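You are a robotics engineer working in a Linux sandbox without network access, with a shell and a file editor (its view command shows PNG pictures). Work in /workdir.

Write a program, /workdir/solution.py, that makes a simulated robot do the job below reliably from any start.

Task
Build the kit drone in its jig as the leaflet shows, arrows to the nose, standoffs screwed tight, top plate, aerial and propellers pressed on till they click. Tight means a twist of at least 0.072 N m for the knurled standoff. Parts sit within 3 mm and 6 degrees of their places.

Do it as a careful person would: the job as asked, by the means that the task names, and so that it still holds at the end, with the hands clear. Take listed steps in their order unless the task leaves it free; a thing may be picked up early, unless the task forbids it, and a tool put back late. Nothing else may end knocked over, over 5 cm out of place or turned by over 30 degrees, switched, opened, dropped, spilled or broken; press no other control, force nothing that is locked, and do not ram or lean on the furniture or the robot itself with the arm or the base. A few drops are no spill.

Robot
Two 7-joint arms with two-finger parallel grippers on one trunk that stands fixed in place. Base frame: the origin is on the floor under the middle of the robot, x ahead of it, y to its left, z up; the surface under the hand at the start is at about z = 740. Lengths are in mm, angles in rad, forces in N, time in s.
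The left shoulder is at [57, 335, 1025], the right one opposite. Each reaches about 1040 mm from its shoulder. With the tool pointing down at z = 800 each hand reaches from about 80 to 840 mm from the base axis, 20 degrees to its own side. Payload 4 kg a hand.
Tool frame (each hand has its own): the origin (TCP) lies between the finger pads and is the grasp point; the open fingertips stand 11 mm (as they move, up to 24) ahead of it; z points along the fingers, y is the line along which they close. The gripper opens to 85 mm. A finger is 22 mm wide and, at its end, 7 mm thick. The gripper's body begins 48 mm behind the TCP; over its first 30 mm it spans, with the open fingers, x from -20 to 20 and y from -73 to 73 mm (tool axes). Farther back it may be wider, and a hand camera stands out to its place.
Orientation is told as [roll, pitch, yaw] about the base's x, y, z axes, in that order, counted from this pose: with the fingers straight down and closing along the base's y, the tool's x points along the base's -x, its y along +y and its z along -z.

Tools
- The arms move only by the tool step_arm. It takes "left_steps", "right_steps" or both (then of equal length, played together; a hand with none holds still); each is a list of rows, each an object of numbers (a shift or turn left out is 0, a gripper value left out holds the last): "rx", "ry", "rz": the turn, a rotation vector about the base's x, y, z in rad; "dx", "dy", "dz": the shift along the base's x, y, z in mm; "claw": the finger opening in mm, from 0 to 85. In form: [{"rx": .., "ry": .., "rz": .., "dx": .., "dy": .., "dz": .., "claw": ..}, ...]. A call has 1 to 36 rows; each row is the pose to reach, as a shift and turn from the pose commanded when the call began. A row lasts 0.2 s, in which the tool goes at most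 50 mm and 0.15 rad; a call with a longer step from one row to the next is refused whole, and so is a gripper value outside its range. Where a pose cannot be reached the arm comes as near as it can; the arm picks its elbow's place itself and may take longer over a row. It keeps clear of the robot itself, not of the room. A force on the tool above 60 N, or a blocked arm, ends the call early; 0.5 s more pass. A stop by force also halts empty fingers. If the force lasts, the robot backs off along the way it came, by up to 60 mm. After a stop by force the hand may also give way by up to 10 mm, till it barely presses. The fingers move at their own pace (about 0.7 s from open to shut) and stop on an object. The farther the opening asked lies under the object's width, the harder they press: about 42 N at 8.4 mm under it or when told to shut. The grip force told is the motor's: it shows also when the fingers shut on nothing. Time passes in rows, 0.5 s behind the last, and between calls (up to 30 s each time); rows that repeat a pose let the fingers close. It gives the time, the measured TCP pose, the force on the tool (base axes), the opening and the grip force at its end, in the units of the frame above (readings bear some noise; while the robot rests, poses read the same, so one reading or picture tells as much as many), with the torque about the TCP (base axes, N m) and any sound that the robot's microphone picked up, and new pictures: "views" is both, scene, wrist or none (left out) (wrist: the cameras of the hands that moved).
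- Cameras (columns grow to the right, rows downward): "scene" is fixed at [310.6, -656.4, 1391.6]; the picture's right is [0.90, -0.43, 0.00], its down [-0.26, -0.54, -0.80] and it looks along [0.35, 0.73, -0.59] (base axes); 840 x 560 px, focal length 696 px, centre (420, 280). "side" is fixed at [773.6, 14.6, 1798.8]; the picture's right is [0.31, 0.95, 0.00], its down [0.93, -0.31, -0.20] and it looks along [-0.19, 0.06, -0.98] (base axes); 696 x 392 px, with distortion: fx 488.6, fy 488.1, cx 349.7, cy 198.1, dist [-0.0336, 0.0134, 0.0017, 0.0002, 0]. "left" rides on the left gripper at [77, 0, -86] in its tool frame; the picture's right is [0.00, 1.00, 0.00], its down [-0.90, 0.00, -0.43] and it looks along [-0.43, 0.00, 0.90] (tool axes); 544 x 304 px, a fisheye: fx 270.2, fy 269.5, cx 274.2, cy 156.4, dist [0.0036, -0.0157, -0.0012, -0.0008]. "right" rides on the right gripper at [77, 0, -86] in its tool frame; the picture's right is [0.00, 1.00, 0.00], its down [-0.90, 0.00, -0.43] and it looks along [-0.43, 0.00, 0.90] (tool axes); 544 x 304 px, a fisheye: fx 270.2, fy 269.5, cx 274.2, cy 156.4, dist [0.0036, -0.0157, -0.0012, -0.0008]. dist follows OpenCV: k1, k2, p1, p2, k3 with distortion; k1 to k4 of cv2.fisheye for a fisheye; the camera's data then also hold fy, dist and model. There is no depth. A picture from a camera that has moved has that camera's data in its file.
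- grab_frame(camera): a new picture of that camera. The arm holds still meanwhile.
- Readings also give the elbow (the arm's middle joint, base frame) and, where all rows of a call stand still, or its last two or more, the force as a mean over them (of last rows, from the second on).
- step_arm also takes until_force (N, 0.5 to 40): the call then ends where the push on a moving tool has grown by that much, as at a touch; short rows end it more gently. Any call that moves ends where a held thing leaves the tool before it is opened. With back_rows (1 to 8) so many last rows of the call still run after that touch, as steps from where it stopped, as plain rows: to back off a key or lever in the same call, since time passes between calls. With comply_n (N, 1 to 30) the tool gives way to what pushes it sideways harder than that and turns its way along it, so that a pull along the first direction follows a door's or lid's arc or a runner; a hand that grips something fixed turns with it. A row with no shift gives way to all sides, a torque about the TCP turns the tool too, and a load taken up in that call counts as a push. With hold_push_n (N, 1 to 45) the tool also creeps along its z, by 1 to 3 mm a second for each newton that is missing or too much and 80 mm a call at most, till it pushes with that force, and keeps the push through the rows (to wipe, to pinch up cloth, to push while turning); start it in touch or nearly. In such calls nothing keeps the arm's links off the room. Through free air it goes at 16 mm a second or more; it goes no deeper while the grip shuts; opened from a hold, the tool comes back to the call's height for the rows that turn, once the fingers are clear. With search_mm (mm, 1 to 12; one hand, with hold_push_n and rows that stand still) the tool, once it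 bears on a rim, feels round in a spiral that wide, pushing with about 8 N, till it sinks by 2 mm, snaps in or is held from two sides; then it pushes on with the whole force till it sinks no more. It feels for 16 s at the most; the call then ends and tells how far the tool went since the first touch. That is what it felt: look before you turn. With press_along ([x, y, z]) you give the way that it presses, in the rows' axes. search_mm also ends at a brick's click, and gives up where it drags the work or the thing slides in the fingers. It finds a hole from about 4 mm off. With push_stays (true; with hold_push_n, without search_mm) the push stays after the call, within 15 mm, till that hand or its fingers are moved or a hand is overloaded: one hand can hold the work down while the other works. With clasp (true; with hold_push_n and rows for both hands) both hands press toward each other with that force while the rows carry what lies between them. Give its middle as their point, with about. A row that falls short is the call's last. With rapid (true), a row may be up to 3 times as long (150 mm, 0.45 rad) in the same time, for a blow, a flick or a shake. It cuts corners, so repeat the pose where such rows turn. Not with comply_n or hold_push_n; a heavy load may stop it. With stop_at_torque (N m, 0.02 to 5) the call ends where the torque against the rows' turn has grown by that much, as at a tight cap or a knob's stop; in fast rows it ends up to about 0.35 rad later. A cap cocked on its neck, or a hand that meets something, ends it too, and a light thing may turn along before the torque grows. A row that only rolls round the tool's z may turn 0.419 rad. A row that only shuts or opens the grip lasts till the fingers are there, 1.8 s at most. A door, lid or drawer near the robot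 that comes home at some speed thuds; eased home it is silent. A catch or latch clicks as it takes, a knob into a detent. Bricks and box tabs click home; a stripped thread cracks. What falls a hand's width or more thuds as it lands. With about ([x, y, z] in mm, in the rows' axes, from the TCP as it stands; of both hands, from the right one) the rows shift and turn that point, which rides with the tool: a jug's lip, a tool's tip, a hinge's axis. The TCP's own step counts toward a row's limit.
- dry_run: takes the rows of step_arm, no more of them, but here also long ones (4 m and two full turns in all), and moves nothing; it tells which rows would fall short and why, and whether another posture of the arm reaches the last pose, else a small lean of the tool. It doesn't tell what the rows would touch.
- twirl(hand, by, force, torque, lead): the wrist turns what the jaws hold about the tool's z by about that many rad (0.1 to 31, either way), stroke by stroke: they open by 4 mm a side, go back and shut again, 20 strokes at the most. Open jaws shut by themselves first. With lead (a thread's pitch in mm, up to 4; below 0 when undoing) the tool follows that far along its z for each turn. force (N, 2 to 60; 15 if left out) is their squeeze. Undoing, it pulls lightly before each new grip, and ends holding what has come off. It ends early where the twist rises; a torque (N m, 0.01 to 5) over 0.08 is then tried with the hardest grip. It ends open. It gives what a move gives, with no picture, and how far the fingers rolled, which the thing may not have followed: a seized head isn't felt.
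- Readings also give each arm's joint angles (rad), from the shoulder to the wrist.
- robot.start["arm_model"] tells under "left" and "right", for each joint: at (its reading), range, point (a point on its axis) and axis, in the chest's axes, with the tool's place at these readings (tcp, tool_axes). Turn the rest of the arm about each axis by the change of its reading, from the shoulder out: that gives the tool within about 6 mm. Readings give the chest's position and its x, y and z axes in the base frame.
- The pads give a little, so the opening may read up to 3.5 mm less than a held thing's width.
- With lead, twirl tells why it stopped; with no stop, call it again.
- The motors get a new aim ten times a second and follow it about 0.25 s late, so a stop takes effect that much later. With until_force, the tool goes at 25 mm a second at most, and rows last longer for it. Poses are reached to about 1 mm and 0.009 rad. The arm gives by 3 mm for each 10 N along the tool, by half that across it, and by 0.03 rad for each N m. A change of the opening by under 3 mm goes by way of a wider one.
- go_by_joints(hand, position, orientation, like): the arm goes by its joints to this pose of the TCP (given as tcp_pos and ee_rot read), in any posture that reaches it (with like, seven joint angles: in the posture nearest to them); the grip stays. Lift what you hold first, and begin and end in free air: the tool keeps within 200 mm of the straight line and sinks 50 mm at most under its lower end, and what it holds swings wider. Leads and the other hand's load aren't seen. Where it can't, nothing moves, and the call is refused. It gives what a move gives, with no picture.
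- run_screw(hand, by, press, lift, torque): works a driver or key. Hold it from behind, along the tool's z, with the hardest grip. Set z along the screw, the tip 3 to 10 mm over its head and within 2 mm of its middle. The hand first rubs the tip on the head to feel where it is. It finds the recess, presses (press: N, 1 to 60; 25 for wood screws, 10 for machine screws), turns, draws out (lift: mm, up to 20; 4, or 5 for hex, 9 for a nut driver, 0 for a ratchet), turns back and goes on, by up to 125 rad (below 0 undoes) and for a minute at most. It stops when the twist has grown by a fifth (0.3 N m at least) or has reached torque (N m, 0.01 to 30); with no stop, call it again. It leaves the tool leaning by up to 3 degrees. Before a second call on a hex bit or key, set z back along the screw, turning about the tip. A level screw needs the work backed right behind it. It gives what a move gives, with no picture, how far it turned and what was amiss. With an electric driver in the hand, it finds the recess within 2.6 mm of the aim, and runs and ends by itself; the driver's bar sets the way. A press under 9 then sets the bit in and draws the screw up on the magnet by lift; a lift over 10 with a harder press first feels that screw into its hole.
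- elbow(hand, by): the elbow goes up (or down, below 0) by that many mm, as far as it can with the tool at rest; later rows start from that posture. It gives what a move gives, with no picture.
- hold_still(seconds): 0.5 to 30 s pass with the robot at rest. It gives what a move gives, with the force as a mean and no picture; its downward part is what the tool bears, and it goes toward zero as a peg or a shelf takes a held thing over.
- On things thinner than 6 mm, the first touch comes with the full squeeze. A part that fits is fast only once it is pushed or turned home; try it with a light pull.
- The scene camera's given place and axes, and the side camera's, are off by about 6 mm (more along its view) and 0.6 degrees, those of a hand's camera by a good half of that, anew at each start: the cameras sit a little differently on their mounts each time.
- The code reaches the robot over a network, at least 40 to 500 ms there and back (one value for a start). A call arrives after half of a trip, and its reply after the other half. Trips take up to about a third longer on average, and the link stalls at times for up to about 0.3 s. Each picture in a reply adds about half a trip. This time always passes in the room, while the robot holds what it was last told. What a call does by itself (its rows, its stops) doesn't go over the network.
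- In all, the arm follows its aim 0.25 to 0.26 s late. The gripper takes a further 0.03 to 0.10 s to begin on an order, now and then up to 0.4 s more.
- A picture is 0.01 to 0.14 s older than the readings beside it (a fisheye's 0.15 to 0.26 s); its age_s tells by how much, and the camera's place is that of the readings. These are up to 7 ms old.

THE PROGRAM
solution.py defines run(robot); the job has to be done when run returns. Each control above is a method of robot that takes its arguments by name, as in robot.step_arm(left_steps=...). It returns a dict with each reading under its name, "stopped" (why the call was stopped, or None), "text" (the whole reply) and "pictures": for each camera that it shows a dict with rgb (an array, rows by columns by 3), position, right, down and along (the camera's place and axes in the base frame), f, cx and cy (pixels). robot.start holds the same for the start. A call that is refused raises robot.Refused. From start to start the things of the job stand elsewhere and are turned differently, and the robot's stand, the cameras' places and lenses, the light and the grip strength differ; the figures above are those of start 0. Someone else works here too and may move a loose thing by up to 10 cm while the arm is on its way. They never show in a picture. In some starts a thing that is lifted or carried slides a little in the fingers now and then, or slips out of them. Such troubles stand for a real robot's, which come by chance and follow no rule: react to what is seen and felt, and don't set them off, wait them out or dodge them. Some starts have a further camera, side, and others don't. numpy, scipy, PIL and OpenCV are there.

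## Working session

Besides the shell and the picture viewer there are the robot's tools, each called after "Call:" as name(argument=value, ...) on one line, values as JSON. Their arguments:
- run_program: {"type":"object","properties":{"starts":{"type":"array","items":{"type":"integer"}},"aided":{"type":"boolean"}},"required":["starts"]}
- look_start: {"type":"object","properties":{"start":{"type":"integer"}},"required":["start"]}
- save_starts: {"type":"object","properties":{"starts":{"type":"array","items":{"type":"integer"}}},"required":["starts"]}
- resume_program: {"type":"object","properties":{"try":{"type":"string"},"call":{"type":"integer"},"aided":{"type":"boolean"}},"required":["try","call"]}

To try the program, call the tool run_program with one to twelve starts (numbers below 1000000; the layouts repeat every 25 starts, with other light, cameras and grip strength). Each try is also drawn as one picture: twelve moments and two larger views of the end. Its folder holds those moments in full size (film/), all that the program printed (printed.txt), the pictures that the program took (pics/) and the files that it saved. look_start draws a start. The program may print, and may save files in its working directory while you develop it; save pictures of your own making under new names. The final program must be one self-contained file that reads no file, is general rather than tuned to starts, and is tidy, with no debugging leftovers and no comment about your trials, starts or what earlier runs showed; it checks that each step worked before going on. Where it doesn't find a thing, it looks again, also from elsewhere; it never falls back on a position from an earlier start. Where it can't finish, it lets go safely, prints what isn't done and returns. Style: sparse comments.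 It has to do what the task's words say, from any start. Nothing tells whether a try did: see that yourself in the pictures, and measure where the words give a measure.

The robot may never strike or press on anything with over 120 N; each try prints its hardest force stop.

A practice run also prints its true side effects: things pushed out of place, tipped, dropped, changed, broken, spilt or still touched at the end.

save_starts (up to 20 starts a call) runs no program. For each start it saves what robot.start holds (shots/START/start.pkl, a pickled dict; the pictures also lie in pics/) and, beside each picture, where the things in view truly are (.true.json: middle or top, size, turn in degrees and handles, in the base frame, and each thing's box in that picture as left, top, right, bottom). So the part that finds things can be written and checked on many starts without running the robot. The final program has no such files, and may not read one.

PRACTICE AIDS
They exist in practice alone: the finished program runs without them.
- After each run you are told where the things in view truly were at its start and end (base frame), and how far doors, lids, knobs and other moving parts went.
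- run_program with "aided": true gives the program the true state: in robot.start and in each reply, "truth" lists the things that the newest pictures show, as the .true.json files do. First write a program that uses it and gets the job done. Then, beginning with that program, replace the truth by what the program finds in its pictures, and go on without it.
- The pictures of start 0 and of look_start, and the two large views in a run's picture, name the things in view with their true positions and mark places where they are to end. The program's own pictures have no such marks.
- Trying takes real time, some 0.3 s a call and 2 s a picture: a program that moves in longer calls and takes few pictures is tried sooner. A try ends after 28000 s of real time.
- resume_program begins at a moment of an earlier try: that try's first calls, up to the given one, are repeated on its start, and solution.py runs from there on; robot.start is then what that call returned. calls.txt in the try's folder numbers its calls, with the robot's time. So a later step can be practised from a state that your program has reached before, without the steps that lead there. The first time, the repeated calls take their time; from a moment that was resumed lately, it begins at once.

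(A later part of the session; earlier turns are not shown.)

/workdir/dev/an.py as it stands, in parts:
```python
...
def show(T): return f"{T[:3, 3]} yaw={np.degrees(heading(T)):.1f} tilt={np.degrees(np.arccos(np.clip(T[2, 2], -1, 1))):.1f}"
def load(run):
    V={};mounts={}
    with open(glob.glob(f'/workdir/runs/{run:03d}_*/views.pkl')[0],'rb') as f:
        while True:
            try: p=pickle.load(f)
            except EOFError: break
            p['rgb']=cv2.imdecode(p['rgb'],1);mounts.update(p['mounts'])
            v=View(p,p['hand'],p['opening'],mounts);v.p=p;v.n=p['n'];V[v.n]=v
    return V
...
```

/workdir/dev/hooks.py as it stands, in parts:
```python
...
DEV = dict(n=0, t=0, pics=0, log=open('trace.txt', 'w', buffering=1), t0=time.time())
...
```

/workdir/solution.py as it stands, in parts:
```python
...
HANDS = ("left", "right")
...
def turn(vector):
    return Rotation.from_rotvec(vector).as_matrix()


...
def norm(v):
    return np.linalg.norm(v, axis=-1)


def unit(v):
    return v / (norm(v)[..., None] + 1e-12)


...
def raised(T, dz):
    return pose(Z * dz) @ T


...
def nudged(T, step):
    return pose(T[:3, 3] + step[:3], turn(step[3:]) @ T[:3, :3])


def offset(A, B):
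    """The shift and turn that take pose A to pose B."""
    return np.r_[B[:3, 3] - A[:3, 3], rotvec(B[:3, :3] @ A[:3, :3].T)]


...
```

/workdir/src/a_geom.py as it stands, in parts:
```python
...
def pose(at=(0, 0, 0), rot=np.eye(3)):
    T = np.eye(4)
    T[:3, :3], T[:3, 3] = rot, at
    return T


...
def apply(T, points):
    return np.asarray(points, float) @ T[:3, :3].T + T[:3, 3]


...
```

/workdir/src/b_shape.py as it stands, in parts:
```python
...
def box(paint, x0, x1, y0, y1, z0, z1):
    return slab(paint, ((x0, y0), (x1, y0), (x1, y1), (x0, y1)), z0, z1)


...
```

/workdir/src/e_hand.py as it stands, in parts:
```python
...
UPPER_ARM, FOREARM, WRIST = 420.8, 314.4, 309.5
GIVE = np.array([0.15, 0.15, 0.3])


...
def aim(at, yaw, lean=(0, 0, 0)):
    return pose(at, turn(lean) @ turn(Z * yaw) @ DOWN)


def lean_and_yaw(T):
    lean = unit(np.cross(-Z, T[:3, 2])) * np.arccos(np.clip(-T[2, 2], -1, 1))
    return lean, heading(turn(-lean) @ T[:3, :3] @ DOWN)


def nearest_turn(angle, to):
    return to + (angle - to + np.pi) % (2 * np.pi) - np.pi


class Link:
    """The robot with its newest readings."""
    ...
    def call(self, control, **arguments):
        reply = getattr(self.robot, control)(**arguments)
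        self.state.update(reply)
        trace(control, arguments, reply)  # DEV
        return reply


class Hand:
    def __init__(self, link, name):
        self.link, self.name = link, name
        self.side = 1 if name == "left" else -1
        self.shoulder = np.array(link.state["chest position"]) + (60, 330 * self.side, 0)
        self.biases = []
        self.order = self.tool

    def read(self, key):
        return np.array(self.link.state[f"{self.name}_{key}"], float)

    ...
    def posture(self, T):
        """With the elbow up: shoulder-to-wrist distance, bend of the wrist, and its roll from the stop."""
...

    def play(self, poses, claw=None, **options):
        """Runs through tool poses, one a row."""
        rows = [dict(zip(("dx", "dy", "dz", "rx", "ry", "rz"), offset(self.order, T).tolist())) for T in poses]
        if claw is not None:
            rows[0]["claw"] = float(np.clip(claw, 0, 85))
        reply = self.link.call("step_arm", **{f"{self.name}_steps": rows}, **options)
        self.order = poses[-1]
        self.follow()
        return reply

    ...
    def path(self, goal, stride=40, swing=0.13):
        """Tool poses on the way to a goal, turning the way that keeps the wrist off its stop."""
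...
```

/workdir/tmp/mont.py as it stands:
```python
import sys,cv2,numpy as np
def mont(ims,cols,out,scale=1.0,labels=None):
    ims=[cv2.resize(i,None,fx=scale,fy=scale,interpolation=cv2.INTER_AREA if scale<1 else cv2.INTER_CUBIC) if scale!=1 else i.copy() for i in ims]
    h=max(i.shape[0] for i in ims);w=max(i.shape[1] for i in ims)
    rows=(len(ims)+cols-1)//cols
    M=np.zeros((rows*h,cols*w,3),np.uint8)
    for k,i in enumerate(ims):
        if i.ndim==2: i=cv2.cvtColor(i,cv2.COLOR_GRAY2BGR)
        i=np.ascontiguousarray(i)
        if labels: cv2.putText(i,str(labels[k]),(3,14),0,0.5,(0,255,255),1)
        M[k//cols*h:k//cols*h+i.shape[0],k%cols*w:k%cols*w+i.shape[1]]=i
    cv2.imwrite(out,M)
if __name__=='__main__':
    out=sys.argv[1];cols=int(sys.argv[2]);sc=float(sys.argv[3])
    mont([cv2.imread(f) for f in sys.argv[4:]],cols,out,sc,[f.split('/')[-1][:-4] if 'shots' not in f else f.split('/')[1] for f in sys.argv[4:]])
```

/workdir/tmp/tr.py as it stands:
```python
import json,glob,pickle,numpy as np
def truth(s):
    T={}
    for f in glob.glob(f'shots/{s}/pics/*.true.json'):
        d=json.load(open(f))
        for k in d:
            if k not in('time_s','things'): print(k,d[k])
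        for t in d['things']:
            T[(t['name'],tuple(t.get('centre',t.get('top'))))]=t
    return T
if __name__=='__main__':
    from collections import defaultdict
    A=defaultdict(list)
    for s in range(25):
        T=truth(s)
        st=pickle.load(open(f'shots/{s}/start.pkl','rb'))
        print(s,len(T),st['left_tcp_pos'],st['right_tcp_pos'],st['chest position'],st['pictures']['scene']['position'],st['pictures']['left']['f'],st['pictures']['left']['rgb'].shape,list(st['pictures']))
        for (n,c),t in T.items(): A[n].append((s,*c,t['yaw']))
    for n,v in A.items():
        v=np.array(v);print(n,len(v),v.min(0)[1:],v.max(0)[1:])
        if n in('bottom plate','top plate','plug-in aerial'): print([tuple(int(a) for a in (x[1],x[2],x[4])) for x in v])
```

```bash
cd /workdir && cat > tmp/body.py <<'E'
exec(open('dev/an.py').read())
DOWN=np.diag([-1.,1,-1])
B=[(-38,38,-45,45,-160,-72),(55,102,-24,24,-125,-76),(0,70,-15,15,-160,-115),(-50,50,-50,50,-330,-160),(0,85,-48,48,-195,-150)]
ims=[]
for s,h in((0,'right'),(1,'left'),(2,'right'),(3,'left'),(7,'left'),(7,'right'),(9,'right'),(12,'left')):
    st=pickle.load(open(f'shots/{s}/start.pkl','rb'));p=st['pictures']['scene']
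    T=pose(st[h+'_tcp_pos'],Rotation.from_euler('xyz',st[h+'_ee_rot']).as_matrix()@DOWN)
    A=np.array([p['right'],p['down'],p['along']])
    def pr(P):
        q=(apply(T,P)-p['position'])@A.T;return q[...,:2]/q[...,2:]*p['f']+(p['cx'],p['cy'])
    c=pr([20,0,-85]);k=1.3;lo=c-190/k
    im=cv2.warpAffine(np.ascontiguousarray(p['rgb'][...,::-1]),np.array([[k,0,-lo[0]*k],[0,k,-lo[1]*k]]),(380,380),flags=cv2.INTER_CUBIC);im=(255*(im/255)**.6).astype(np.uint8)
    for b in B:
        v=box(0,*b)[0];u=((pr(v)-lo)*k).astype(int)
        for i in range(4):
            for a,d in((i,(i+1)%4),(i+4,(i+1)%4+4),(i,i+4)): cv2.line(im,tuple(u[a]),tuple(u[d]),(0,255,255),1)
    ims.append(im)
mont(ims,4,'tmp/a.png',1,None)
E
python tmp/body.py; python - <<'E'
import sys;sys.path.insert(0,'/workdir/tmp')
import os;os.chdir('/workdir')
from tr import truth
for s in (0,3,9,16,5,10):
    for (n,c),t in truth(s).items():
        if 'prop' in n and (t['tilt'] or s==0): print(s,{k:v for k,v in t.items() if k!='box'})
E
```

```text
0 {'name': 'push-on propeller', 'centre': [565.0, -170.0, 761.0], 'size': [114.0, 17.0, 10.0], 'yaw': -90.0, 'tilt': 0, 'foot_top_z': [756.0, 766.0]}
0 {'name': 'push-on propeller', 'centre': [527.0, -170.0, 761.0], 'size': [114.0, 17.0, 10.0], 'yaw': -90.0, 'tilt': 0, 'foot_top_z': [756.0, 766.0]}
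3 {'name': 'push-on propeller', 'centre': [511.0, -382.0, 753.0], 'size': [114.0, 17.0, 10.0], 'yaw': -85.0, 'tilt': 90, 'foot_top_z': [738.0, 768.0]}
9 {'name': 'push-on propeller', 'centre': [464.0, -232.0, 754.0], 'size': [114.0, 17.0, 10.0], 'yaw': -89.0, 'tilt': 97, 'foot_top_z': [743.0, 764.0]}
5 {'name': 'push-on propeller', 'centre': [435.0, -265.0, 745.0], 'size': [114.0, 17.0, 10.0], 'yaw': -79.0, 'tilt': 180, 'foot_top_z': [740.0, 750.0]}
10 {'name': 'push-on propeller', 'centre': [466.0, -359.0, 745.0], 'size': [114.0, 17.0, 10.0], 'yaw': -91.0, 'tilt': 180, 'foot_top_z': [740.0, 750.0]}
```

View /workdir/tmp/a.png

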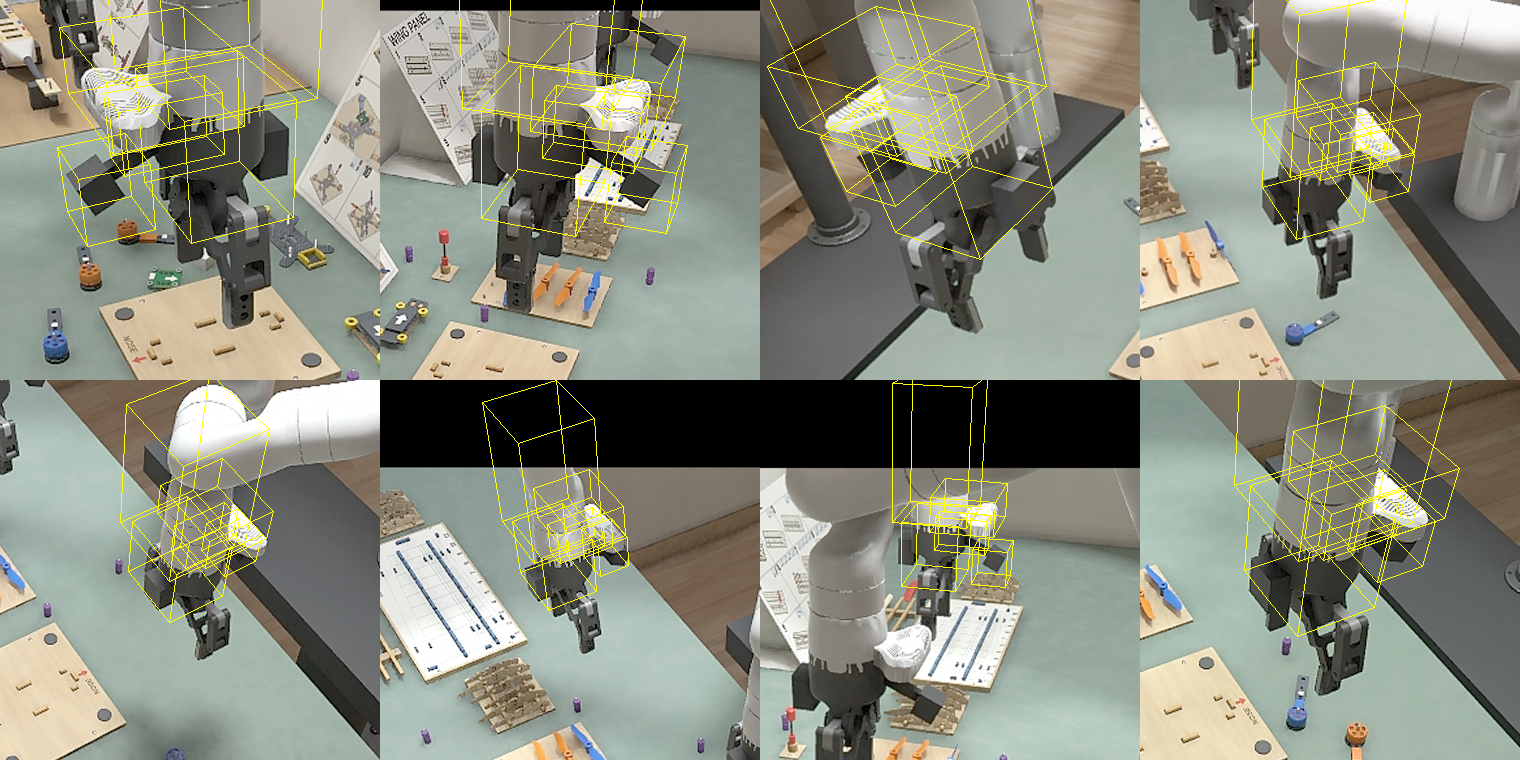

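```bash
cd /workdir && python - <<'E'
s=open('src/e_hand.py').read()
a=s.index('    def play(self')
s=s[:a]+'''    def eased(self, T, about):
        """The tool pose, leaned about a point toward the shoulder as far as the reach asks for."""
        axis = unit(np.cross(Z, self.shoulder - about))
        poses = [pose(about, turn(axis * angle)) @ pose(-about) @ T for angle in np.arange(0, 0.9, 0.05)]
        return next((P for P in poses if self.posture(P)[0] < 705), poses[-1])

    def rolled(self, T, roll):
        return T @ pose(rot=turn(Z * (self.posture(T)[2] - roll)))

    @property
    def roll(self):
        return nearest_turn(self.posture(self.order)[2], np.pi - self.side * self.read("joint angles")[6])

    def play(self, poses, claw=None, **options):
        """Runs through tool poses, one a row."""
        start = self.order
        rows = [dict(zip(("dx", "dy", "dz", "rx", "ry", "rz"), offset(start, T).tolist())) for T in poses]
        if claw is not None:
            rows[0]["claw"] = float(np.clip(claw, 0, 85))
        reply = self.link.call("step_arm", **{f"{self.name}_steps": rows}, **options)
        way = offset(start, poses[-1])
        if not reply["stopped"]:
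            self.order = poses[-1]
            if way.any():
                self.follow(0.03 + (norm(way[:3]) / 120) ** 2 + norm(way[3:]) ** 2)
        elif "row's line" in reply["stopped"] and norm(way[3:]) < 0.05:
            share = offset(start, self.tool)[:3] @ way[:3] / (way[:3] @ way[:3] + 1e-9)
            self.order = nudged(start, way * np.r_[[share] * 3, [np.clip(share, 0, 1)] * 3])
        else:
            self.follow()
        return reply

    def follow(self, drift=100.0):
        """Rows count from the commanded pose; the tool scatters round it, so it is tracked with a filter."""
        miss = offset(self.order, self.tool)
        if drift < 10 and norm(self.read("contact_force")) > 2.5:
            return
        self.doubt += drift + (norm(miss[:3]) > 2.5 or norm(miss[3:]) > 0.02) * 10
        gain = self.doubt / (self.doubt + 0.3)
        self.doubt *= 1 - gain
        self.order = nudged(self.order, gain * miss)

    def path(self, goal, stride=40, swing=0.14):
        """Tool poses on the way to a goal, turning the way that keeps the wrist off its stop."""
        start = self.order
        (lean0, yaw0), (lean1, yaw1) = lean_and_yaw(start), lean_and_yaw(goal)
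        shift, twist = goal[:3, 3] - start[:3, 3], nearest_turn(yaw1 - yaw0, 0)

        def between(count):
            return [aim(start[:3, 3] + shift * s, yaw0 + twist * s, lean0 + (lean1 - lean0) * s)
                    for s in np.arange(1, count + 1) / count]

        rolls = np.unwrap([self.roll] + [self.posture(T)[2] for T in between(8)])
        if abs(rolls[-1] - np.pi) > np.pi + 0.4 * (abs(rolls[-1] - rolls[0]) < 0.4):
            twist -= 2 * np.pi * np.sign(rolls[-1] - np.pi)
        return between(int(max(norm(shift) / stride, (norm(lean1 - lean0) + abs(twist)) / swing)) + 1)

    def move(self, goal, claw=None, stride=40, **options):
        poses = self.path(goal, stride)
        for first in range(0, len(poses), 36):
            reply = self.play(poses[first:first + 36], None if first else claw, **options)
            if reply["stopped"]:
                break
        return reply

    def near(self, goal, shift, angle):
        miss = offset(self.tool, goal)
        return norm(miss[:3]) < shift and norm(miss[3:]) < angle

    def grip(self, opening):
        return self.play([self.order] * 2, opening)
'''
s=s.replace("GIVE = np.array([0.15, 0.15, 0.3])\n","").replace("        self.order = self.tool\n","        self.order, self.doubt = self.tool, 1.0\n")
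open('src/e_hand.py','w').write(s)
E
cat src/[a-e]_*.py dev/hooks.py - > solution.py <<'E'
def run(robot):
    L=Link(robot);hs=[Hand(L,n) for n in HANDS];TR={}
    def look(h,tag):
        DEV['tag']=tag;h.look()
        for t in L.state.get('truth') or []: TR[(t['name'],tuple(t['centre']))]=t
    park=lambda h:aim((300,h.side*470,960),0)
    for h in hs: h.move(park(h),85)
    for h in hs:
        for x,y in ((360,370),(560,370),(760,370),(760,120),(560,120),(360,120)):
            h.move(h.eased(aim((x,y*h.side,905),0),np.array([x,y*h.side,740.])));look(h,'survey')
        h.move(park(h))
    jig=[np.array([c[0]-160,c[1]+235,750.]) for n,c in TR if 'aerial' in n][0]
    rng=np.random.default_rng(0)
    for h in hs:
        for k in range(7):
            T=aim(jig,0,unit(np.cross(Z,h.shoulder-jig))*(.5 if k%2==0 else 0))
            back=pose((-25,0,-(55 if k%2 else 150 if k%4==0 or k==6 else 90)))
            T=h.eased(h.rolled(T,.7+k*.81)@back,jig)
            h.move(T);look(h,'cal')
        for (n,c),t in list(TR.items()):
            if (c[1]>0)!=(h.side>0): continue
            c=np.array([c[0],c[1],t['foot_top_z'][1]]);roll=np.clip(h.roll+rng.uniform(-1,1),1.3,5)
            for k,(d,dr) in enumerate(((125,0),(65,.7))):
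                T=h.eased(h.rolled(aim(c,0),roll+dr)@pose((-20*(1-k),0,-d)),c)
                h.move(T,40);look(h,('part',n,t['centre']))
            h.move(raised(T,60))
        h.move(park(h))
E
```

```text
(no output)
```

Call:
run_program(starts=[103,105,109,110,114,115,116,117,122,123,124,102], aided=true)

```text
start 103: the program ran to its end; ended at 389 s after 203 calls; force stops 0; side effects: none; picture: runs/017_start103/film.png
truly, at the start (base frame, mm): bottom plate middle [762.0, 11.0, 751.0], turned 11.0 degrees; motor arm middle [438.0, 51.0, 756.0], turned 87.0 degrees; motor arm middle [576.0, 205.0, 756.0], turned 68.0 degrees; motor arm middle [775.0, 179.0, 756.0], turned -157.0 degrees; motor arm middle [443.0, -173.0, 756.0], turned 16.0 degrees; motor board middle [648.0, 83.0, 744.0], turned -136.0 degrees; flight controller middle [566.0, 78.0, 744.0], turned 152.0 degrees; flight camera middle [501.0, 19.0, 749.0], turned -165.0 degrees; knurled standoff middle [694.0, -483.0, 756.0], turned -50.0 degrees; knurled standoff middle [818.0, -382.0, 756.0], turned -118.0 degrees; knurled standoff middle [720.0, -283.0, 756.0], turned 161.0 degrees; knurled standoff middle [828.0, -490.0, 756.0], turned 39.0 degrees; top plate middle [776.0, -220.0, 756.0], turned 0.0 degrees; plug-in aerial middle [771.0, -365.0, 784.0], turned -90.0 degrees; push-on propeller middle [565.0, -370.0, 761.0], turned -90.0 degrees; push-on propeller middle [512.0, -382.0, 753.0], turned -85.0 degrees
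truly, at the end (base frame, mm): bottom plate middle [762.0, 11.0, 751.0], turned 11.0 degrees; motor arm middle [438.0, 51.0, 756.0], turned 87.0 degrees; motor arm middle [576.0, 205.0, 756.0], turned 68.0 degrees; motor arm middle [775.0, 179.0, 756.0], turned -157.0 degrees; motor arm middle [443.0, -173.0, 756.0], turned 16.0 degrees; motor board middle [648.0, 83.0, 744.0], turned -136.0 degrees; flight controller middle [566.0, 78.0, 744.0], turned 152.0 degrees; flight camera middle [501.0, 19.0, 749.0], turned -165.0 degrees; knurled standoff middle [694.0, -483.0, 756.0], turned -50.0 degrees; knurled standoff middle [818.0, -382.0, 756.0], turned -118.0 degrees; knurled standoff middle [720.0, -283.0, 756.0], turned 161.0 degrees; knurled standoff middle [828.0, -490.0, 756.0], turned 39.0 degrees; top plate middle [776.0, -220.0, 756.0], turned 0.0 degrees; plug-in aerial middle [771.0, -365.0, 784.0], turned -90.0 degrees; push-on propeller middle [565.0, -370.0, 761.0], turned -90.0 degrees; push-on propeller middle [512.0, -382.0, 753.0], turned -85.0 degrees

start 105: the program ran to its end; ended at 320 s after 203 calls; force stops 0; side effects: none; picture: runs/017_start105/film.png
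truly, at the start (base frame, mm): bottom plate middle [731.0, 61.0, 751.0], turned 0.0 degrees; motor arm middle [566.0, 130.0, 756.0], turned -94.0 degrees; motor arm middle [391.0, 65.0, 756.0], turned 178.0 degrees; motor arm middle [642.0, 162.0, 756.0], turned -109.0 degrees; motor arm middle [477.0, 200.0, 756.0], turned 46.0 degrees; motor board middle [748.0, 315.0, 744.0], turned -1.0 degrees; flight controller middle [766.0, 246.0, 744.0], turned -160.0 degrees; flight camera middle [665.0, 287.0, 749.0], turned 48.0 degrees; knurled standoff middle [343.0, -64.0, 756.0], turned -38.0 degrees; knurled standoff middle [402.0, -102.0, 756.0], turned -113.0 degrees; knurled standoff middle [648.0, -397.0, 756.0], turned 9.0 degrees; knurled standoff middle [428.0, -70.0, 756.0], turned -85.0 degrees; top plate middle [726.0, -120.0, 756.0], turned 0.0 degrees; plug-in aerial middle [721.0, -265.0, 784.0], turned -90.0 degrees; push-on propeller middle [515.0, -270.0, 761.0], turned -90.0 degrees; push-on propeller middle [435.0, -265.0, 745.0], turned -79.0 degrees
truly, at the end (base frame, mm): bottom plate middle [731.0, 61.0, 751.0], turned 0.0 degrees; motor arm middle [566.0, 130.0, 756.0], turned -94.0 degrees; motor arm middle [391.0, 65.0, 756.0], turned 178.0 degrees; motor arm middle [642.0, 162.0, 756.0], turned -109.0 degrees; motor arm middle [477.0, 200.0, 756.0], turned 46.0 degrees; motor board middle [748.0, 315.0, 744.0], turned -1.0 degrees; flight controller middle [766.0, 246.0, 744.0], turned -160.0 degrees; flight camera middle [665.0, 287.0, 749.0], turned 48.0 degrees; knurled standoff middle [343.0, -64.0, 756.0], turned -38.0 degrees; knurled standoff middle [402.0, -102.0, 756.0], turned -113.0 degrees; knurled standoff middle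 [648.0, -397.0, 756.0], turned 9.0 degrees; knurled standoff middle [428.0, -70.0, 756.0], turned -85.0 degrees; top plate middle [726.0, -120.0, 756.0], turned 0.0 degrees; plug-in aerial middle [721.0, -265.0, 784.0], turned -90.0 degrees; push-on propeller middle [515.0, -270.0, 761.0], turned -90.0 degrees; push-on propeller middle [435.0, -265.0, 745.0], turned -79.0 degrees

start 109: the program ran to its end; ended at 325 s after 203 calls; force stops 0; side effects: none; picture: runs/017_start109/film.png
truly, at the start (base frame, mm): bottom plate middle [723.0, 86.0, 751.0], turned 8.0 degrees; motor arm middle [367.0, -29.0, 756.0], turned -18.0 degrees; motor arm middle [506.0, 224.0, 756.0], turned 110.0 degrees; motor arm middle [624.0, 204.0, 756.0], turned -102.0 degrees; motor arm middle [413.0, 217.0, 756.0], turned 75.0 degrees; motor board middle [467.0, 365.0, 744.0], turned -171.0 degrees; flight controller middle [650.0, 308.0, 744.0], turned -56.0 degrees; flight camera middle [534.0, 340.0, 749.0], turned 59.0 degrees; knurled standoff middle [573.0, 169.0, 756.0], turned -17.0 degrees; knurled standoff middle [758.0, -286.0, 756.0], turned -81.0 degrees; knurled standoff middle [404.0, -155.0, 756.0], turned 29.0 degrees; knurled standoff middle [384.0, -250.0, 756.0], turned -117.0 degrees; top plate middle [722.0, -67.0, 756.0], turned 6.0 degrees; plug-in aerial middle [721.0, -215.0, 784.0], turned -90.0 degrees; push-on propeller middle [515.0, -220.0, 761.0], turned -90.0 degrees; push-on propeller middle [464.0, -232.0, 754.0], turned -89.0 degrees
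truly, at the end (base frame, mm): bottom plate middle [723.0, 86.0, 751.0], turned 8.0 degrees; motor arm middle [367.0, -29.0, 756.0], turned -18.0 degrees; motor arm middle [506.0, 224.0, 756.0], turned 110.0 degrees; motor arm middle [624.0, 204.0, 756.0], turned -102.0 degrees; motor arm middle [413.0, 217.0, 756.0], turned 75.0 degrees; motor board middle [467.0, 365.0, 744.0], turned -171.0 degrees; flight controller middle [650.0, 308.0, 744.0], turned -56.0 degrees; flight camera middle [534.0, 340.0, 749.0], turned 59.0 degrees; knurled standoff middle [573.0, 169.0, 756.0], turned -17.0 degrees; knurled standoff middle [758.0, -286.0, 756.0], turned -81.0 degrees; knurled standoff middle [404.0, -155.0, 756.0], turned 29.0 degrees; knurled standoff middle [384.0, -250.0, 756.0], turned -117.0 degrees; top plate middle [722.0, -67.0, 756.0], turned 6.0 degrees; plug-in aerial middle [721.0, -215.0, 784.0], turned -90.0 degrees; push-on propeller middle [515.0, -220.0, 761.0], turned -90.0 degrees; push-on propeller middle [464.0, -232.0, 754.0], turned -89.0 degrees

start 110: the program ran to its end; ended at 337 s after 203 calls; force stops 0; side effects: none; picture: runs/017_start110/film.png
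truly, at the start (base frame, mm): bottom plate middle [784.0, -59.0, 751.0], turned 1.0 degrees; motor arm middle [517.0, 131.0, 756.0], turned -55.0 degrees; motor arm middle [631.0, 126.0, 756.0], turned 65.0 degrees; motor arm middle [689.0, 246.0, 756.0], turned -114.0 degrees; motor arm middle [405.0, -133.0, 756.0], turned -127.0 degrees; motor board middle [751.0, 92.0, 744.0], turned -180.0 degrees; flight controller middle [604.0, 23.0, 744.0], turned -89.0 degrees; flight camera middle [878.0, 137.0, 749.0], turned 139.0 degrees; knurled standoff middle [675.0, 32.0, 756.0], turned -68.0 degrees; knurled standoff middle [497.0, -272.0, 756.0], turned -129.0 degrees; knurled standoff middle [758.0, -316.0, 756.0], turned -111.0 degrees; knurled standoff middle [610.0, -247.0, 756.0], turned -125.0 degrees; top plate middle [781.0, -224.0, 756.0], turned -6.0 degrees; plug-in aerial middle [771.0, -365.0, 784.0], turned -90.0 degrees; push-on propeller middle [565.0, -370.0, 761.0], turned -90.0 degrees; push-on propeller middle [466.0, -359.0, 745.0], turned -91.0 degrees
truly, at the end (base frame, mm): bottom plate middle [784.0, -59.0, 751.0], turned 1.0 degrees; motor arm middle [517.0, 131.0, 756.0], turned -55.0 degrees; motor arm middle [631.0, 126.0, 756.0], turned 65.0 degrees; motor arm middle [689.0, 246.0, 756.0], turned -114.0 degrees; motor arm middle [405.0, -133.0, 756.0], turned -127.0 degrees; motor board middle [751.0, 92.0, 744.0], turned -180.0 degrees; flight controller middle [604.0, 23.0, 744.0], turned -89.0 degrees; flight camera middle [878.0, 137.0, 749.0], turned 139.0 degrees; knurled standoff middle [675.0, 32.0, 756.0], turned -68.0 degrees; knurled standoff middle [497.0, -272.0, 756.0], turned -129.0 degrees; knurled standoff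 middle [758.0, -316.0, 756.0], turned -111.0 degrees; knurled standoff middle [610.0, -247.0, 756.0], turned -125.0 degrees; top plate middle [781.0, -224.0, 756.0], turned -6.0 degrees; plug-in aerial middle [771.0, -365.0, 784.0], turned -90.0 degrees; push-on propeller middle [565.0, -370.0, 761.0], turned -90.0 degrees; push-on propeller middle [466.0, -359.0, 745.0], turned -91.0 degrees

start 114: the program ran to its end; ended at 354 s after 203 calls; force stops 0; side effects: none; picture: runs/017_start114/film.png
truly, at the start (base frame, mm): bottom plate middle [725.0, 137.0, 751.0], turned -3.0 degrees; motor arm middle [314.0, 75.0, 756.0], turned -32.0 degrees; motor arm middle [558.0, 180.0, 756.0], turned 60.0 degrees; motor arm middle [737.0, 400.0, 756.0], turned -44.0 degrees; motor arm middle [597.0, 307.0, 756.0], turned 164.0 degrees; motor board middle [424.0, 273.0, 744.0], turned 72.0 degrees; flight controller middle [458.0, 378.0, 744.0], turned 4.0 degrees; flight camera middle [899.0, 262.0, 749.0], turned 59.0 degrees; knurled standoff middle [623.0, -238.0, 762.0], turned -116.0 degrees; knurled standoff middle [460.0, -324.0, 756.0], turned -120.0 degrees; knurled standoff middle [405.0, -29.0, 756.0], turned -92.0 degrees; knurled standoff middle [799.0, -313.0, 756.0], turned 79.0 degrees; top plate middle [733.0, -62.0, 756.0], turned 3.0 degrees; plug-in aerial middle [721.0, -215.0, 784.0], turned -90.0 degrees; push-on propeller middle [515.0, -220.0, 761.0], turned -90.0 degrees; push-on propeller middle [477.0, -220.0, 761.0], turned -90.0 degrees
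truly, at the end (base frame, mm): bottom plate middle [725.0, 137.0, 751.0], turned -3.0 degrees; motor arm middle [314.0, 75.0, 756.0], turned -32.0 degrees; motor arm middle [558.0, 180.0, 756.0], turned 60.0 degrees; motor arm middle [737.0, 400.0, 756.0], turned -44.0 degrees; motor arm middle [597.0, 307.0, 756.0], turned 164.0 degrees; motor board middle [424.0, 273.0, 744.0], turned 72.0 degrees; flight controller middle [458.0, 378.0, 744.0], turned 4.0 degrees; flight camera middle [899.0, 262.0, 749.0], turned 59.0 degrees; knurled standoff middle [623.0, -238.0, 762.0], turned -116.0 degrees; knurled standoff middle [460.0, -324.0, 756.0], turned -120.0 degrees; knurled standoff middle [405.0, -29.0, 756.0], turned -92.0 degrees; knurled standoff middle [799.0, -313.0, 756.0], turned 79.0 degrees; top plate middle [733.0, -62.0, 756.0], turned 3.0 degrees; plug-in aerial middle [721.0, -215.0, 784.0], turned -90.0 degrees; push-on propeller middle [515.0, -220.0, 761.0], turned -90.0 degrees; push-on propeller middle [477.0, -220.0, 761.0], turned -90.0 degrees

start 115: the program ran to its end; ended at 386 s after 203 calls; force stops 0; side effects: none; picture: runs/017_start115/film.png
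truly, at the start (base frame, mm): bottom plate middle [727.0, -65.0, 751.0], turned 6.0 degrees; motor arm middle [547.0, 107.0, 756.0], turned 91.0 degrees; motor arm middle [432.0, 270.0, 756.0], turned -151.0 degrees; motor arm middle [562.0, 257.0, 756.0], turned -70.0 degrees; motor arm middle [327.0, 83.0, 756.0], turned 39.0 degrees; motor board middle [427.0, -119.0, 744.0], turned 176.0 degrees; flight controller middle [366.0, -46.0, 744.0], turned 55.0 degrees; flight camera middle [684.0, 119.0, 749.0], turned -9.0 degrees; knurled standoff middle [634.0, -507.0, 756.0], turned -78.0 degrees; knurled standoff middle [408.0, -472.0, 756.0], turned -24.0 degrees; knurled standoff middle [637.0, -363.0, 762.0], turned -159.0 degrees; knurled standoff middle [330.0, -328.0, 756.0], turned 56.0 degrees; top plate middle [726.0, -220.0, 756.0], turned 0.0 degrees; plug-in aerial middle [721.0, -365.0, 784.0], turned -90.0 degrees; push-on propeller middle [515.0, -370.0, 761.0], turned -90.0 degrees; push-on propeller middle [477.0, -370.0, 761.0], turned -90.0 degrees
truly, at the end (base frame, mm): bottom plate middle [727.0, -65.0, 751.0], turned 6.0 degrees; motor arm middle [547.0, 107.0, 756.0], turned 91.0 degrees; motor arm middle [432.0, 270.0, 756.0], turned -151.0 degrees; motor arm middle [562.0, 257.0, 756.0], turned -70.0 degrees; motor arm middle [327.0, 83.0, 756.0], turned 39.0 degrees; motor board middle [427.0, -119.0, 744.0], turned 176.0 degrees; flight controller middle [366.0, -46.0, 744.0], turned 55.0 degrees; flight camera middle [684.0, 119.0, 749.0], turned -9.0 degrees; knurled standoff middle [634.0, -507.0, 756.0], turned -78.0 degrees; knurled standoff middle [408.0, -472.0, 756.0], turned -24.0 degrees; knurled standoff middle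 [637.0, -363.0, 762.0], turned -159.0 degrees; knurled standoff middle [330.0, -328.0, 756.0], turned 56.0 degrees; top plate middle [726.0, -220.0, 756.0], turned 0.0 degrees; plug-in aerial middle [721.0, -365.0, 784.0], turned -90.0 degrees; push-on propeller middle [515.0, -370.0, 761.0], turned -90.0 degrees; push-on propeller middle [477.0, -370.0, 761.0], turned -90.0 degrees

start 116: the program ran to its end; ended at 331 s after 203 calls; force stops 0; side effects: none; picture: runs/017_start116/film.png
truly, at the start (base frame, mm): bottom plate middle [787.0, 63.0, 751.0], turned 6.0 degrees; motor arm middle [549.0, 282.0, 756.0], turned 9.0 degrees; motor arm middle [364.0, 32.0, 756.0], turned -101.0 degrees; motor arm middle [490.0, 189.0, 756.0], turned -110.0 degrees; motor arm middle [434.0, -76.0, 756.0], turned -34.0 degrees; motor board middle [838.0, 226.0, 744.0], turned -35.0 degrees; flight controller middle [523.0, 76.0, 744.0], turned 37.0 degrees; flight camera middle [644.0, 100.0, 749.0], turned -70.0 degrees; knurled standoff middle [368.0, -168.0, 756.0], turned 110.0 degrees; knurled standoff middle [763.0, -76.0, 756.0], turned 46.0 degrees; knurled standoff middle [618.0, -220.0, 756.0], turned -172.0 degrees; knurled standoff middle [724.0, -239.0, 756.0], turned 101.0 degrees; top plate middle [776.0, -170.0, 756.0], turned 0.0 degrees; plug-in aerial middle [771.0, -315.0, 784.0], turned -90.0 degrees; push-on propeller middle [565.0, -320.0, 761.0], turned -90.0 degrees; push-on propeller middle [497.0, -325.0, 745.0], turned -86.0 degrees
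truly, at the end (base frame, mm): bottom plate middle [787.0, 63.0, 751.0], turned 6.0 degrees; motor arm middle [549.0, 282.0, 756.0], turned 9.0 degrees; motor arm middle [364.0, 32.0, 756.0], turned -101.0 degrees; motor arm middle [490.0, 189.0, 756.0], turned -110.0 degrees; motor arm middle [434.0, -76.0, 756.0], turned -34.0 degrees; motor board middle [838.0, 226.0, 744.0], turned -35.0 degrees; flight controller middle [523.0, 76.0, 744.0], turned 37.0 degrees; flight camera middle [644.0, 100.0, 749.0], turned -70.0 degrees; knurled standoff middle [368.0, -168.0, 756.0], turned 110.0 degrees; knurled standoff middle [763.0, -76.0, 756.0], turned 46.0 degrees; knurled standoff middle [618.0, -220.0, 756.0], turned -172.0 degrees; knurled standoff middle [724.0, -239.0, 756.0], turned 101.0 degrees; top plate middle [776.0, -170.0, 756.0], turned 0.0 degrees; plug-in aerial middle [771.0, -315.0, 784.0], turned -90.0 degrees; push-on propeller middle [565.0, -320.0, 761.0], turned -90.0 degrees; push-on propeller middle [497.0, -325.0, 745.0], turned -86.0 degrees

start 117: the program ran to its end; ended at 308 s after 204 calls; force stops 0; side effects: none; picture: runs/017_start117/film.png
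truly, at the start (base frame, mm): bottom plate middle [758.0, -20.0, 751.0], turned -174.0 degrees; motor arm middle [398.0, -260.0, 756.0], turned 12.0 degrees; motor arm middle [429.0, -125.0, 756.0], turned 109.0 degrees; motor arm middle [599.0, 195.0, 756.0], turned -11.0 degrees; motor arm middle [375.0, -2.0, 756.0], turned -7.0 degrees; motor board middle [565.0, 87.0, 744.0], turned 11.0 degrees; flight controller middle [506.0, 13.0, 744.0], turned -18.0 degrees; flight camera middle [819.0, 158.0, 749.0], turned 94.0 degrees; knurled standoff middle [765.0, -447.0, 756.0], turned -75.0 degrees; knurled standoff middle [820.0, -354.0, 756.0], turned 163.0 degrees; knurled standoff middle [695.0, -275.0, 756.0], turned -44.0 degrees; knurled standoff middle [880.0, -371.0, 756.0], turned -71.0 degrees; top plate middle [777.0, -223.0, 756.0], turned -5.0 degrees; plug-in aerial middle [771.0, -365.0, 784.0], turned -90.0 degrees; push-on propeller middle [565.0, -370.0, 761.0], turned -90.0 degrees; push-on propeller middle [527.0, -370.0, 761.0], turned -90.0 degrees
truly, at the end (base frame, mm): bottom plate middle [758.0, -20.0, 751.0], turned -174.0 degrees; motor arm middle [398.0, -260.0, 756.0], turned 12.0 degrees; motor arm middle [429.0, -125.0, 756.0], turned 109.0 degrees; motor arm middle [678.0, 248.0, 756.0], turned 14.0 degrees; motor arm middle [375.0, -2.0, 756.0], turned -7.0 degrees; motor board middle [565.0, 87.0, 744.0], turned 11.0 degrees; flight controller middle [506.0, 13.0, 744.0], turned -18.0 degrees; flight camera middle [819.0, 158.0, 749.0], turned 94.0 degrees; knurled standoff middle [765.0, -447.0, 756.0], turned -75.0 degrees; knurled standoff middle [820.0, -354.0, 756.0], turned 163.0 degrees; knurled standoff middle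 [695.0, -275.0, 756.0], turned -44.0 degrees; knurled standoff middle [880.0, -371.0, 756.0], turned -71.0 degrees; top plate middle [777.0, -223.0, 756.0], turned -5.0 degrees; plug-in aerial middle [771.0, -365.0, 784.0], turned -90.0 degrees; push-on propeller middle [565.0, -370.0, 761.0], turned -90.0 degrees; push-on propeller middle [527.0, -370.0, 761.0], turned -90.0 degrees

start 122: the program ran to its end; ended at 300 s after 203 calls; force stops 0; side effects: none; picture: runs/017_start122/film.png
truly, at the start (base frame, mm): bottom plate middle [715.0, 263.0, 751.0], turned 102.0 degrees; motor arm middle [392.0, 153.0, 756.0], turned 108.0 degrees; motor arm middle [697.0, 419.0, 756.0], turned -176.0 degrees; motor arm middle [803.0, 437.0, 756.0], turned 60.0 degrees; motor arm middle [428.0, 23.0, 756.0], turned 109.0 degrees; motor board middle [456.0, 209.0, 744.0], turned -180.0 degrees; flight controller middle [556.0, 223.0, 744.0], turned -58.0 degrees; flight camera middle [587.0, 420.0, 749.0], turned -110.0 degrees; knurled standoff middle [463.0, -62.0, 756.0], turned -85.0 degrees; knurled standoff middle [476.0, -244.0, 756.0], turned 43.0 degrees; knurled standoff middle [694.0, -61.0, 756.0], turned -46.0 degrees; knurled standoff middle [568.0, -63.0, 756.0], turned -93.0 degrees; top plate middle [776.0, -20.0, 756.0], turned 0.0 degrees; plug-in aerial middle [771.0, -165.0, 784.0], turned -90.0 degrees; push-on propeller middle [565.0, -170.0, 761.0], turned -90.0 degrees; push-on propeller middle [527.0, -170.0, 761.0], turned -90.0 degrees
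truly, at the end (base frame, mm): bottom plate middle [715.0, 263.0, 751.0], turned 102.0 degrees; motor arm middle [392.0, 153.0, 756.0], turned 108.0 degrees; motor arm middle [697.0, 419.0, 756.0], turned -176.0 degrees; motor arm middle [803.0, 437.0, 756.0], turned 60.0 degrees; motor arm middle [428.0, 23.0, 756.0], turned 109.0 degrees; motor board middle [456.0, 209.0, 744.0], turned -180.0 degrees; flight controller middle [556.0, 223.0, 744.0], turned -58.0 degrees; flight camera middle [587.0, 420.0, 749.0], turned -110.0 degrees; knurled standoff middle [463.0, -62.0, 756.0], turned -85.0 degrees; knurled standoff middle [476.0, -244.0, 756.0], turned 43.0 degrees; knurled standoff middle [694.0, -61.0, 756.0], turned -46.0 degrees; knurled standoff middle [568.0, -63.0, 756.0], turned -93.0 degrees; top plate middle [776.0, -20.0, 756.0], turned 0.0 degrees; plug-in aerial middle [771.0, -165.0, 784.0], turned -90.0 degrees; push-on propeller middle [565.0, -170.0, 761.0], turned -90.0 degrees; push-on propeller middle [527.0, -170.0, 761.0], turned -90.0 degrees

start 123: the program ran to its end; ended at 313 s after 203 calls; force stops 0; side effects: none; picture: runs/017_start123/film.png
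truly, at the start (base frame, mm): bottom plate middle [731.0, 161.0, 751.0], turned 0.0 degrees; motor arm middle [298.0, 156.0, 756.0], turned 11.0 degrees; motor arm middle [474.0, 261.0, 756.0], turned -53.0 degrees; motor arm middle [478.0, 394.0, 756.0], turned -79.0 degrees; motor arm middle [387.0, 38.0, 756.0], turned -130.0 degrees; motor board middle [596.0, 277.0, 744.0], turned -41.0 degrees; flight controller middle [557.0, 377.0, 744.0], turned 24.0 degrees; flight camera middle [626.0, 205.0, 749.0], turned 25.0 degrees; knurled standoff middle [431.0, -36.0, 756.0], turned -135.0 degrees; knurled standoff middle [439.0, 127.0, 756.0], turned 125.0 degrees; knurled standoff middle [691.0, -120.0, 756.0], turned -89.0 degrees; knurled standoff middle [393.0, -147.0, 756.0], turned -83.0 degrees; top plate middle [728.0, -13.0, 756.0], turned 1.0 degrees; plug-in aerial middle [721.0, -165.0, 784.0], turned -90.0 degrees; push-on propeller middle [515.0, -170.0, 761.0], turned -90.0 degrees; push-on propeller middle [448.0, -175.0, 745.0], turned -67.0 degrees
truly, at the end (base frame, mm): bottom plate middle [731.0, 161.0, 751.0], turned 0.0 degrees; motor arm middle [298.0, 156.0, 756.0], turned 11.0 degrees; motor arm middle [474.0, 261.0, 756.0], turned -53.0 degrees; motor arm middle [478.0, 394.0, 756.0], turned -79.0 degrees; motor arm middle [387.0, 38.0, 756.0], turned -130.0 degrees; motor board middle [596.0, 277.0, 744.0], turned -41.0 degrees; flight controller middle [557.0, 377.0, 744.0], turned 24.0 degrees; flight camera middle [626.0, 205.0, 749.0], turned 25.0 degrees; knurled standoff middle [431.0, -36.0, 756.0], turned -135.0 degrees; knurled standoff middle [439.0, 127.0, 756.0], turned 125.0 degrees; knurled standoff middle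 [691.0, -120.0, 756.0], turned -89.0 degrees; knurled standoff middle [393.0, -147.0, 756.0], turned -83.0 degrees; top plate middle [728.0, -13.0, 756.0], turned 1.0 degrees; plug-in aerial middle [721.0, -165.0, 784.0], turned -90.0 degrees; push-on propeller middle [515.0, -170.0, 761.0], turned -90.0 degrees; push-on propeller middle [448.0, -175.0, 745.0], turned -67.0 degrees

start 124: the program ran to its end; ended at 343 s after 203 calls; force stops 0; side effects: none; picture: runs/017_start124/film.png
truly, at the start (base frame, mm): bottom plate middle [772.0, 129.0, 751.0], turned -2.0 degrees; motor arm middle [444.0, 119.0, 756.0], turned -83.0 degrees; motor arm middle [481.0, 452.0, 756.0], turned -176.0 degrees; motor arm middle [798.0, 401.0, 756.0], turned 51.0 degrees; motor arm middle [655.0, 358.0, 756.0], turned -165.0 degrees; motor board middle [671.0, 293.0, 744.0], turned -96.0 degrees; flight controller middle [741.0, 260.0, 744.0], turned 176.0 degrees; flight camera middle [639.0, 227.0, 749.0], turned 20.0 degrees; knurled standoff middle [672.0, -196.0, 762.0], turned -179.0 degrees; knurled standoff middle [474.0, -68.0, 756.0], turned 156.0 degrees; knurled standoff middle [413.0, -244.0, 756.0], turned -64.0 degrees; knurled standoff middle [463.0, 34.0, 756.0], turned 102.0 degrees; top plate middle [776.0, -20.0, 756.0], turned 0.0 degrees; plug-in aerial middle [771.0, -165.0, 784.0], turned -90.0 degrees; push-on propeller middle [565.0, -170.0, 761.0], turned -90.0 degrees; push-on propeller middle [527.0, -170.0, 761.0], turned -90.0 degrees
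truly, at the end (base frame, mm): bottom plate middle [772.0, 129.0, 751.0], turned -2.0 degrees; motor arm middle [444.0, 119.0, 756.0], turned -83.0 degrees; motor arm middle [481.0, 452.0, 756.0], turned -176.0 degrees; motor arm middle [798.0, 401.0, 756.0], turned 51.0 degrees; motor arm middle [655.0, 358.0, 756.0], turned -165.0 degrees; motor board middle [671.0, 293.0, 744.0], turned -96.0 degrees; flight controller middle [741.0, 260.0, 744.0], turned 176.0 degrees; flight camera middle [639.0, 227.0, 749.0], turned 20.0 degrees; knurled standoff middle [672.0, -196.0, 762.0], turned -179.0 degrees; knurled standoff middle [474.0, -68.0, 756.0], turned 156.0 degrees; knurled standoff middle [413.0, -244.0, 756.0], turned -64.0 degrees; knurled standoff middle [463.0, 34.0, 756.0], turned 102.0 degrees; top plate middle [776.0, -20.0, 756.0], turned 0.0 degrees; plug-in aerial middle [771.0, -165.0, 784.0], turned -90.0 degrees; push-on propeller middle [565.0, -170.0, 761.0], turned -90.0 degrees; push-on propeller middle [527.0, -170.0, 761.0], turned -90.0 degrees

start 102: the program ran to its end; ended at 332 s after 203 calls; force stops 0; side effects: none; picture: runs/017_start102/film.png
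truly, at the start (base frame, mm): bottom plate middle [719.0, 114.0, 751.0], turned 7.0 degrees; motor arm middle [345.0, 208.0, 756.0], turned -29.0 degrees; motor arm middle [469.0, 396.0, 756.0], turned 30.0 degrees; motor arm middle [513.0, 202.0, 756.0], turned 149.0 degrees; motor arm middle [816.0, 341.0, 756.0], turned 134.0 degrees; motor board middle [599.0, 320.0, 744.0], turned -57.0 degrees; flight controller middle [680.0, 261.0, 744.0], turned -76.0 degrees; flight camera middle [609.0, 188.0, 749.0], turned 124.0 degrees; knurled standoff middle [648.0, -126.0, 756.0], turned 12.0 degrees; knurled standoff middle [778.0, -250.0, 756.0], turned 99.0 degrees; knurled standoff middle [647.0, -323.0, 756.0], turned 156.0 degrees; knurled standoff middle [679.0, -191.0, 756.0], turned 118.0 degrees; top plate middle [728.0, -62.0, 756.0], turned 9.0 degrees; plug-in aerial middle [721.0, -215.0, 784.0], turned -90.0 degrees; push-on propeller middle [515.0, -220.0, 761.0], turned -90.0 degrees; push-on propeller middle [477.0, -220.0, 761.0], turned -90.0 degrees
truly, at the end (base frame, mm): bottom plate middle [719.0, 114.0, 751.0], turned 7.0 degrees; motor arm middle [345.0, 208.0, 756.0], turned -29.0 degrees; motor arm middle [469.0, 396.0, 756.0], turned 30.0 degrees; motor arm middle [513.0, 202.0, 756.0], turned 149.0 degrees; motor arm middle [816.0, 341.0, 756.0], turned 134.0 degrees; motor board middle [599.0, 320.0, 744.0], turned -57.0 degrees; flight controller middle [680.0, 261.0, 744.0], turned -76.0 degrees; flight camera middle [609.0, 188.0, 749.0], turned 124.0 degrees; knurled standoff middle [778.0, -250.0, 756.0], turned 99.0 degrees; knurled standoff middle [647.0, -323.0, 756.0], turned 156.0 degrees; knurled standoff middle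 [679.0, -191.0, 756.0], turned 118.0 degrees; top plate middle [728.0, -62.0, 756.0], turned 9.0 degrees; plug-in aerial middle [721.0, -215.0, 784.0], turned -90.0 degrees; push-on propeller middle [515.0, -220.0, 761.0], turned -90.0 degrees; push-on propeller middle [477.0, -220.0, 761.0], turned -90.0 degrees; push-on propeller middle [553.0, -220.0, 761.0], turned -90.0 degrees
```

```bash
cd /workdir && python - <<'E'
s=open('dev/an.py').read()
s=s.replace("def load(run):","def load(run,start='*'):").replace("{run:03d}_*/views","{run:03d}_start{start}/views")
open('dev/an.py','w').write(s)
E
python - <<'E'
exec(open('/workdir/dev/an.py').read())
ims=[];lab=[]
for i,s in enumerate((102,103,105,109,110,114,115,116,117,122,123,124)):
    V=[v for v in load(17,s).values() if v.p['tag']=='survey'];k=(4,7,3,10,2,3,7,7,8,1,4,9)[i]
    ims.append(V[k].rgb[...,::-1]);lab.append(f'{s}:{k}')
mont(ims,3,'tmp/a.png',1,lab)
E
```

```text
(no output)
```

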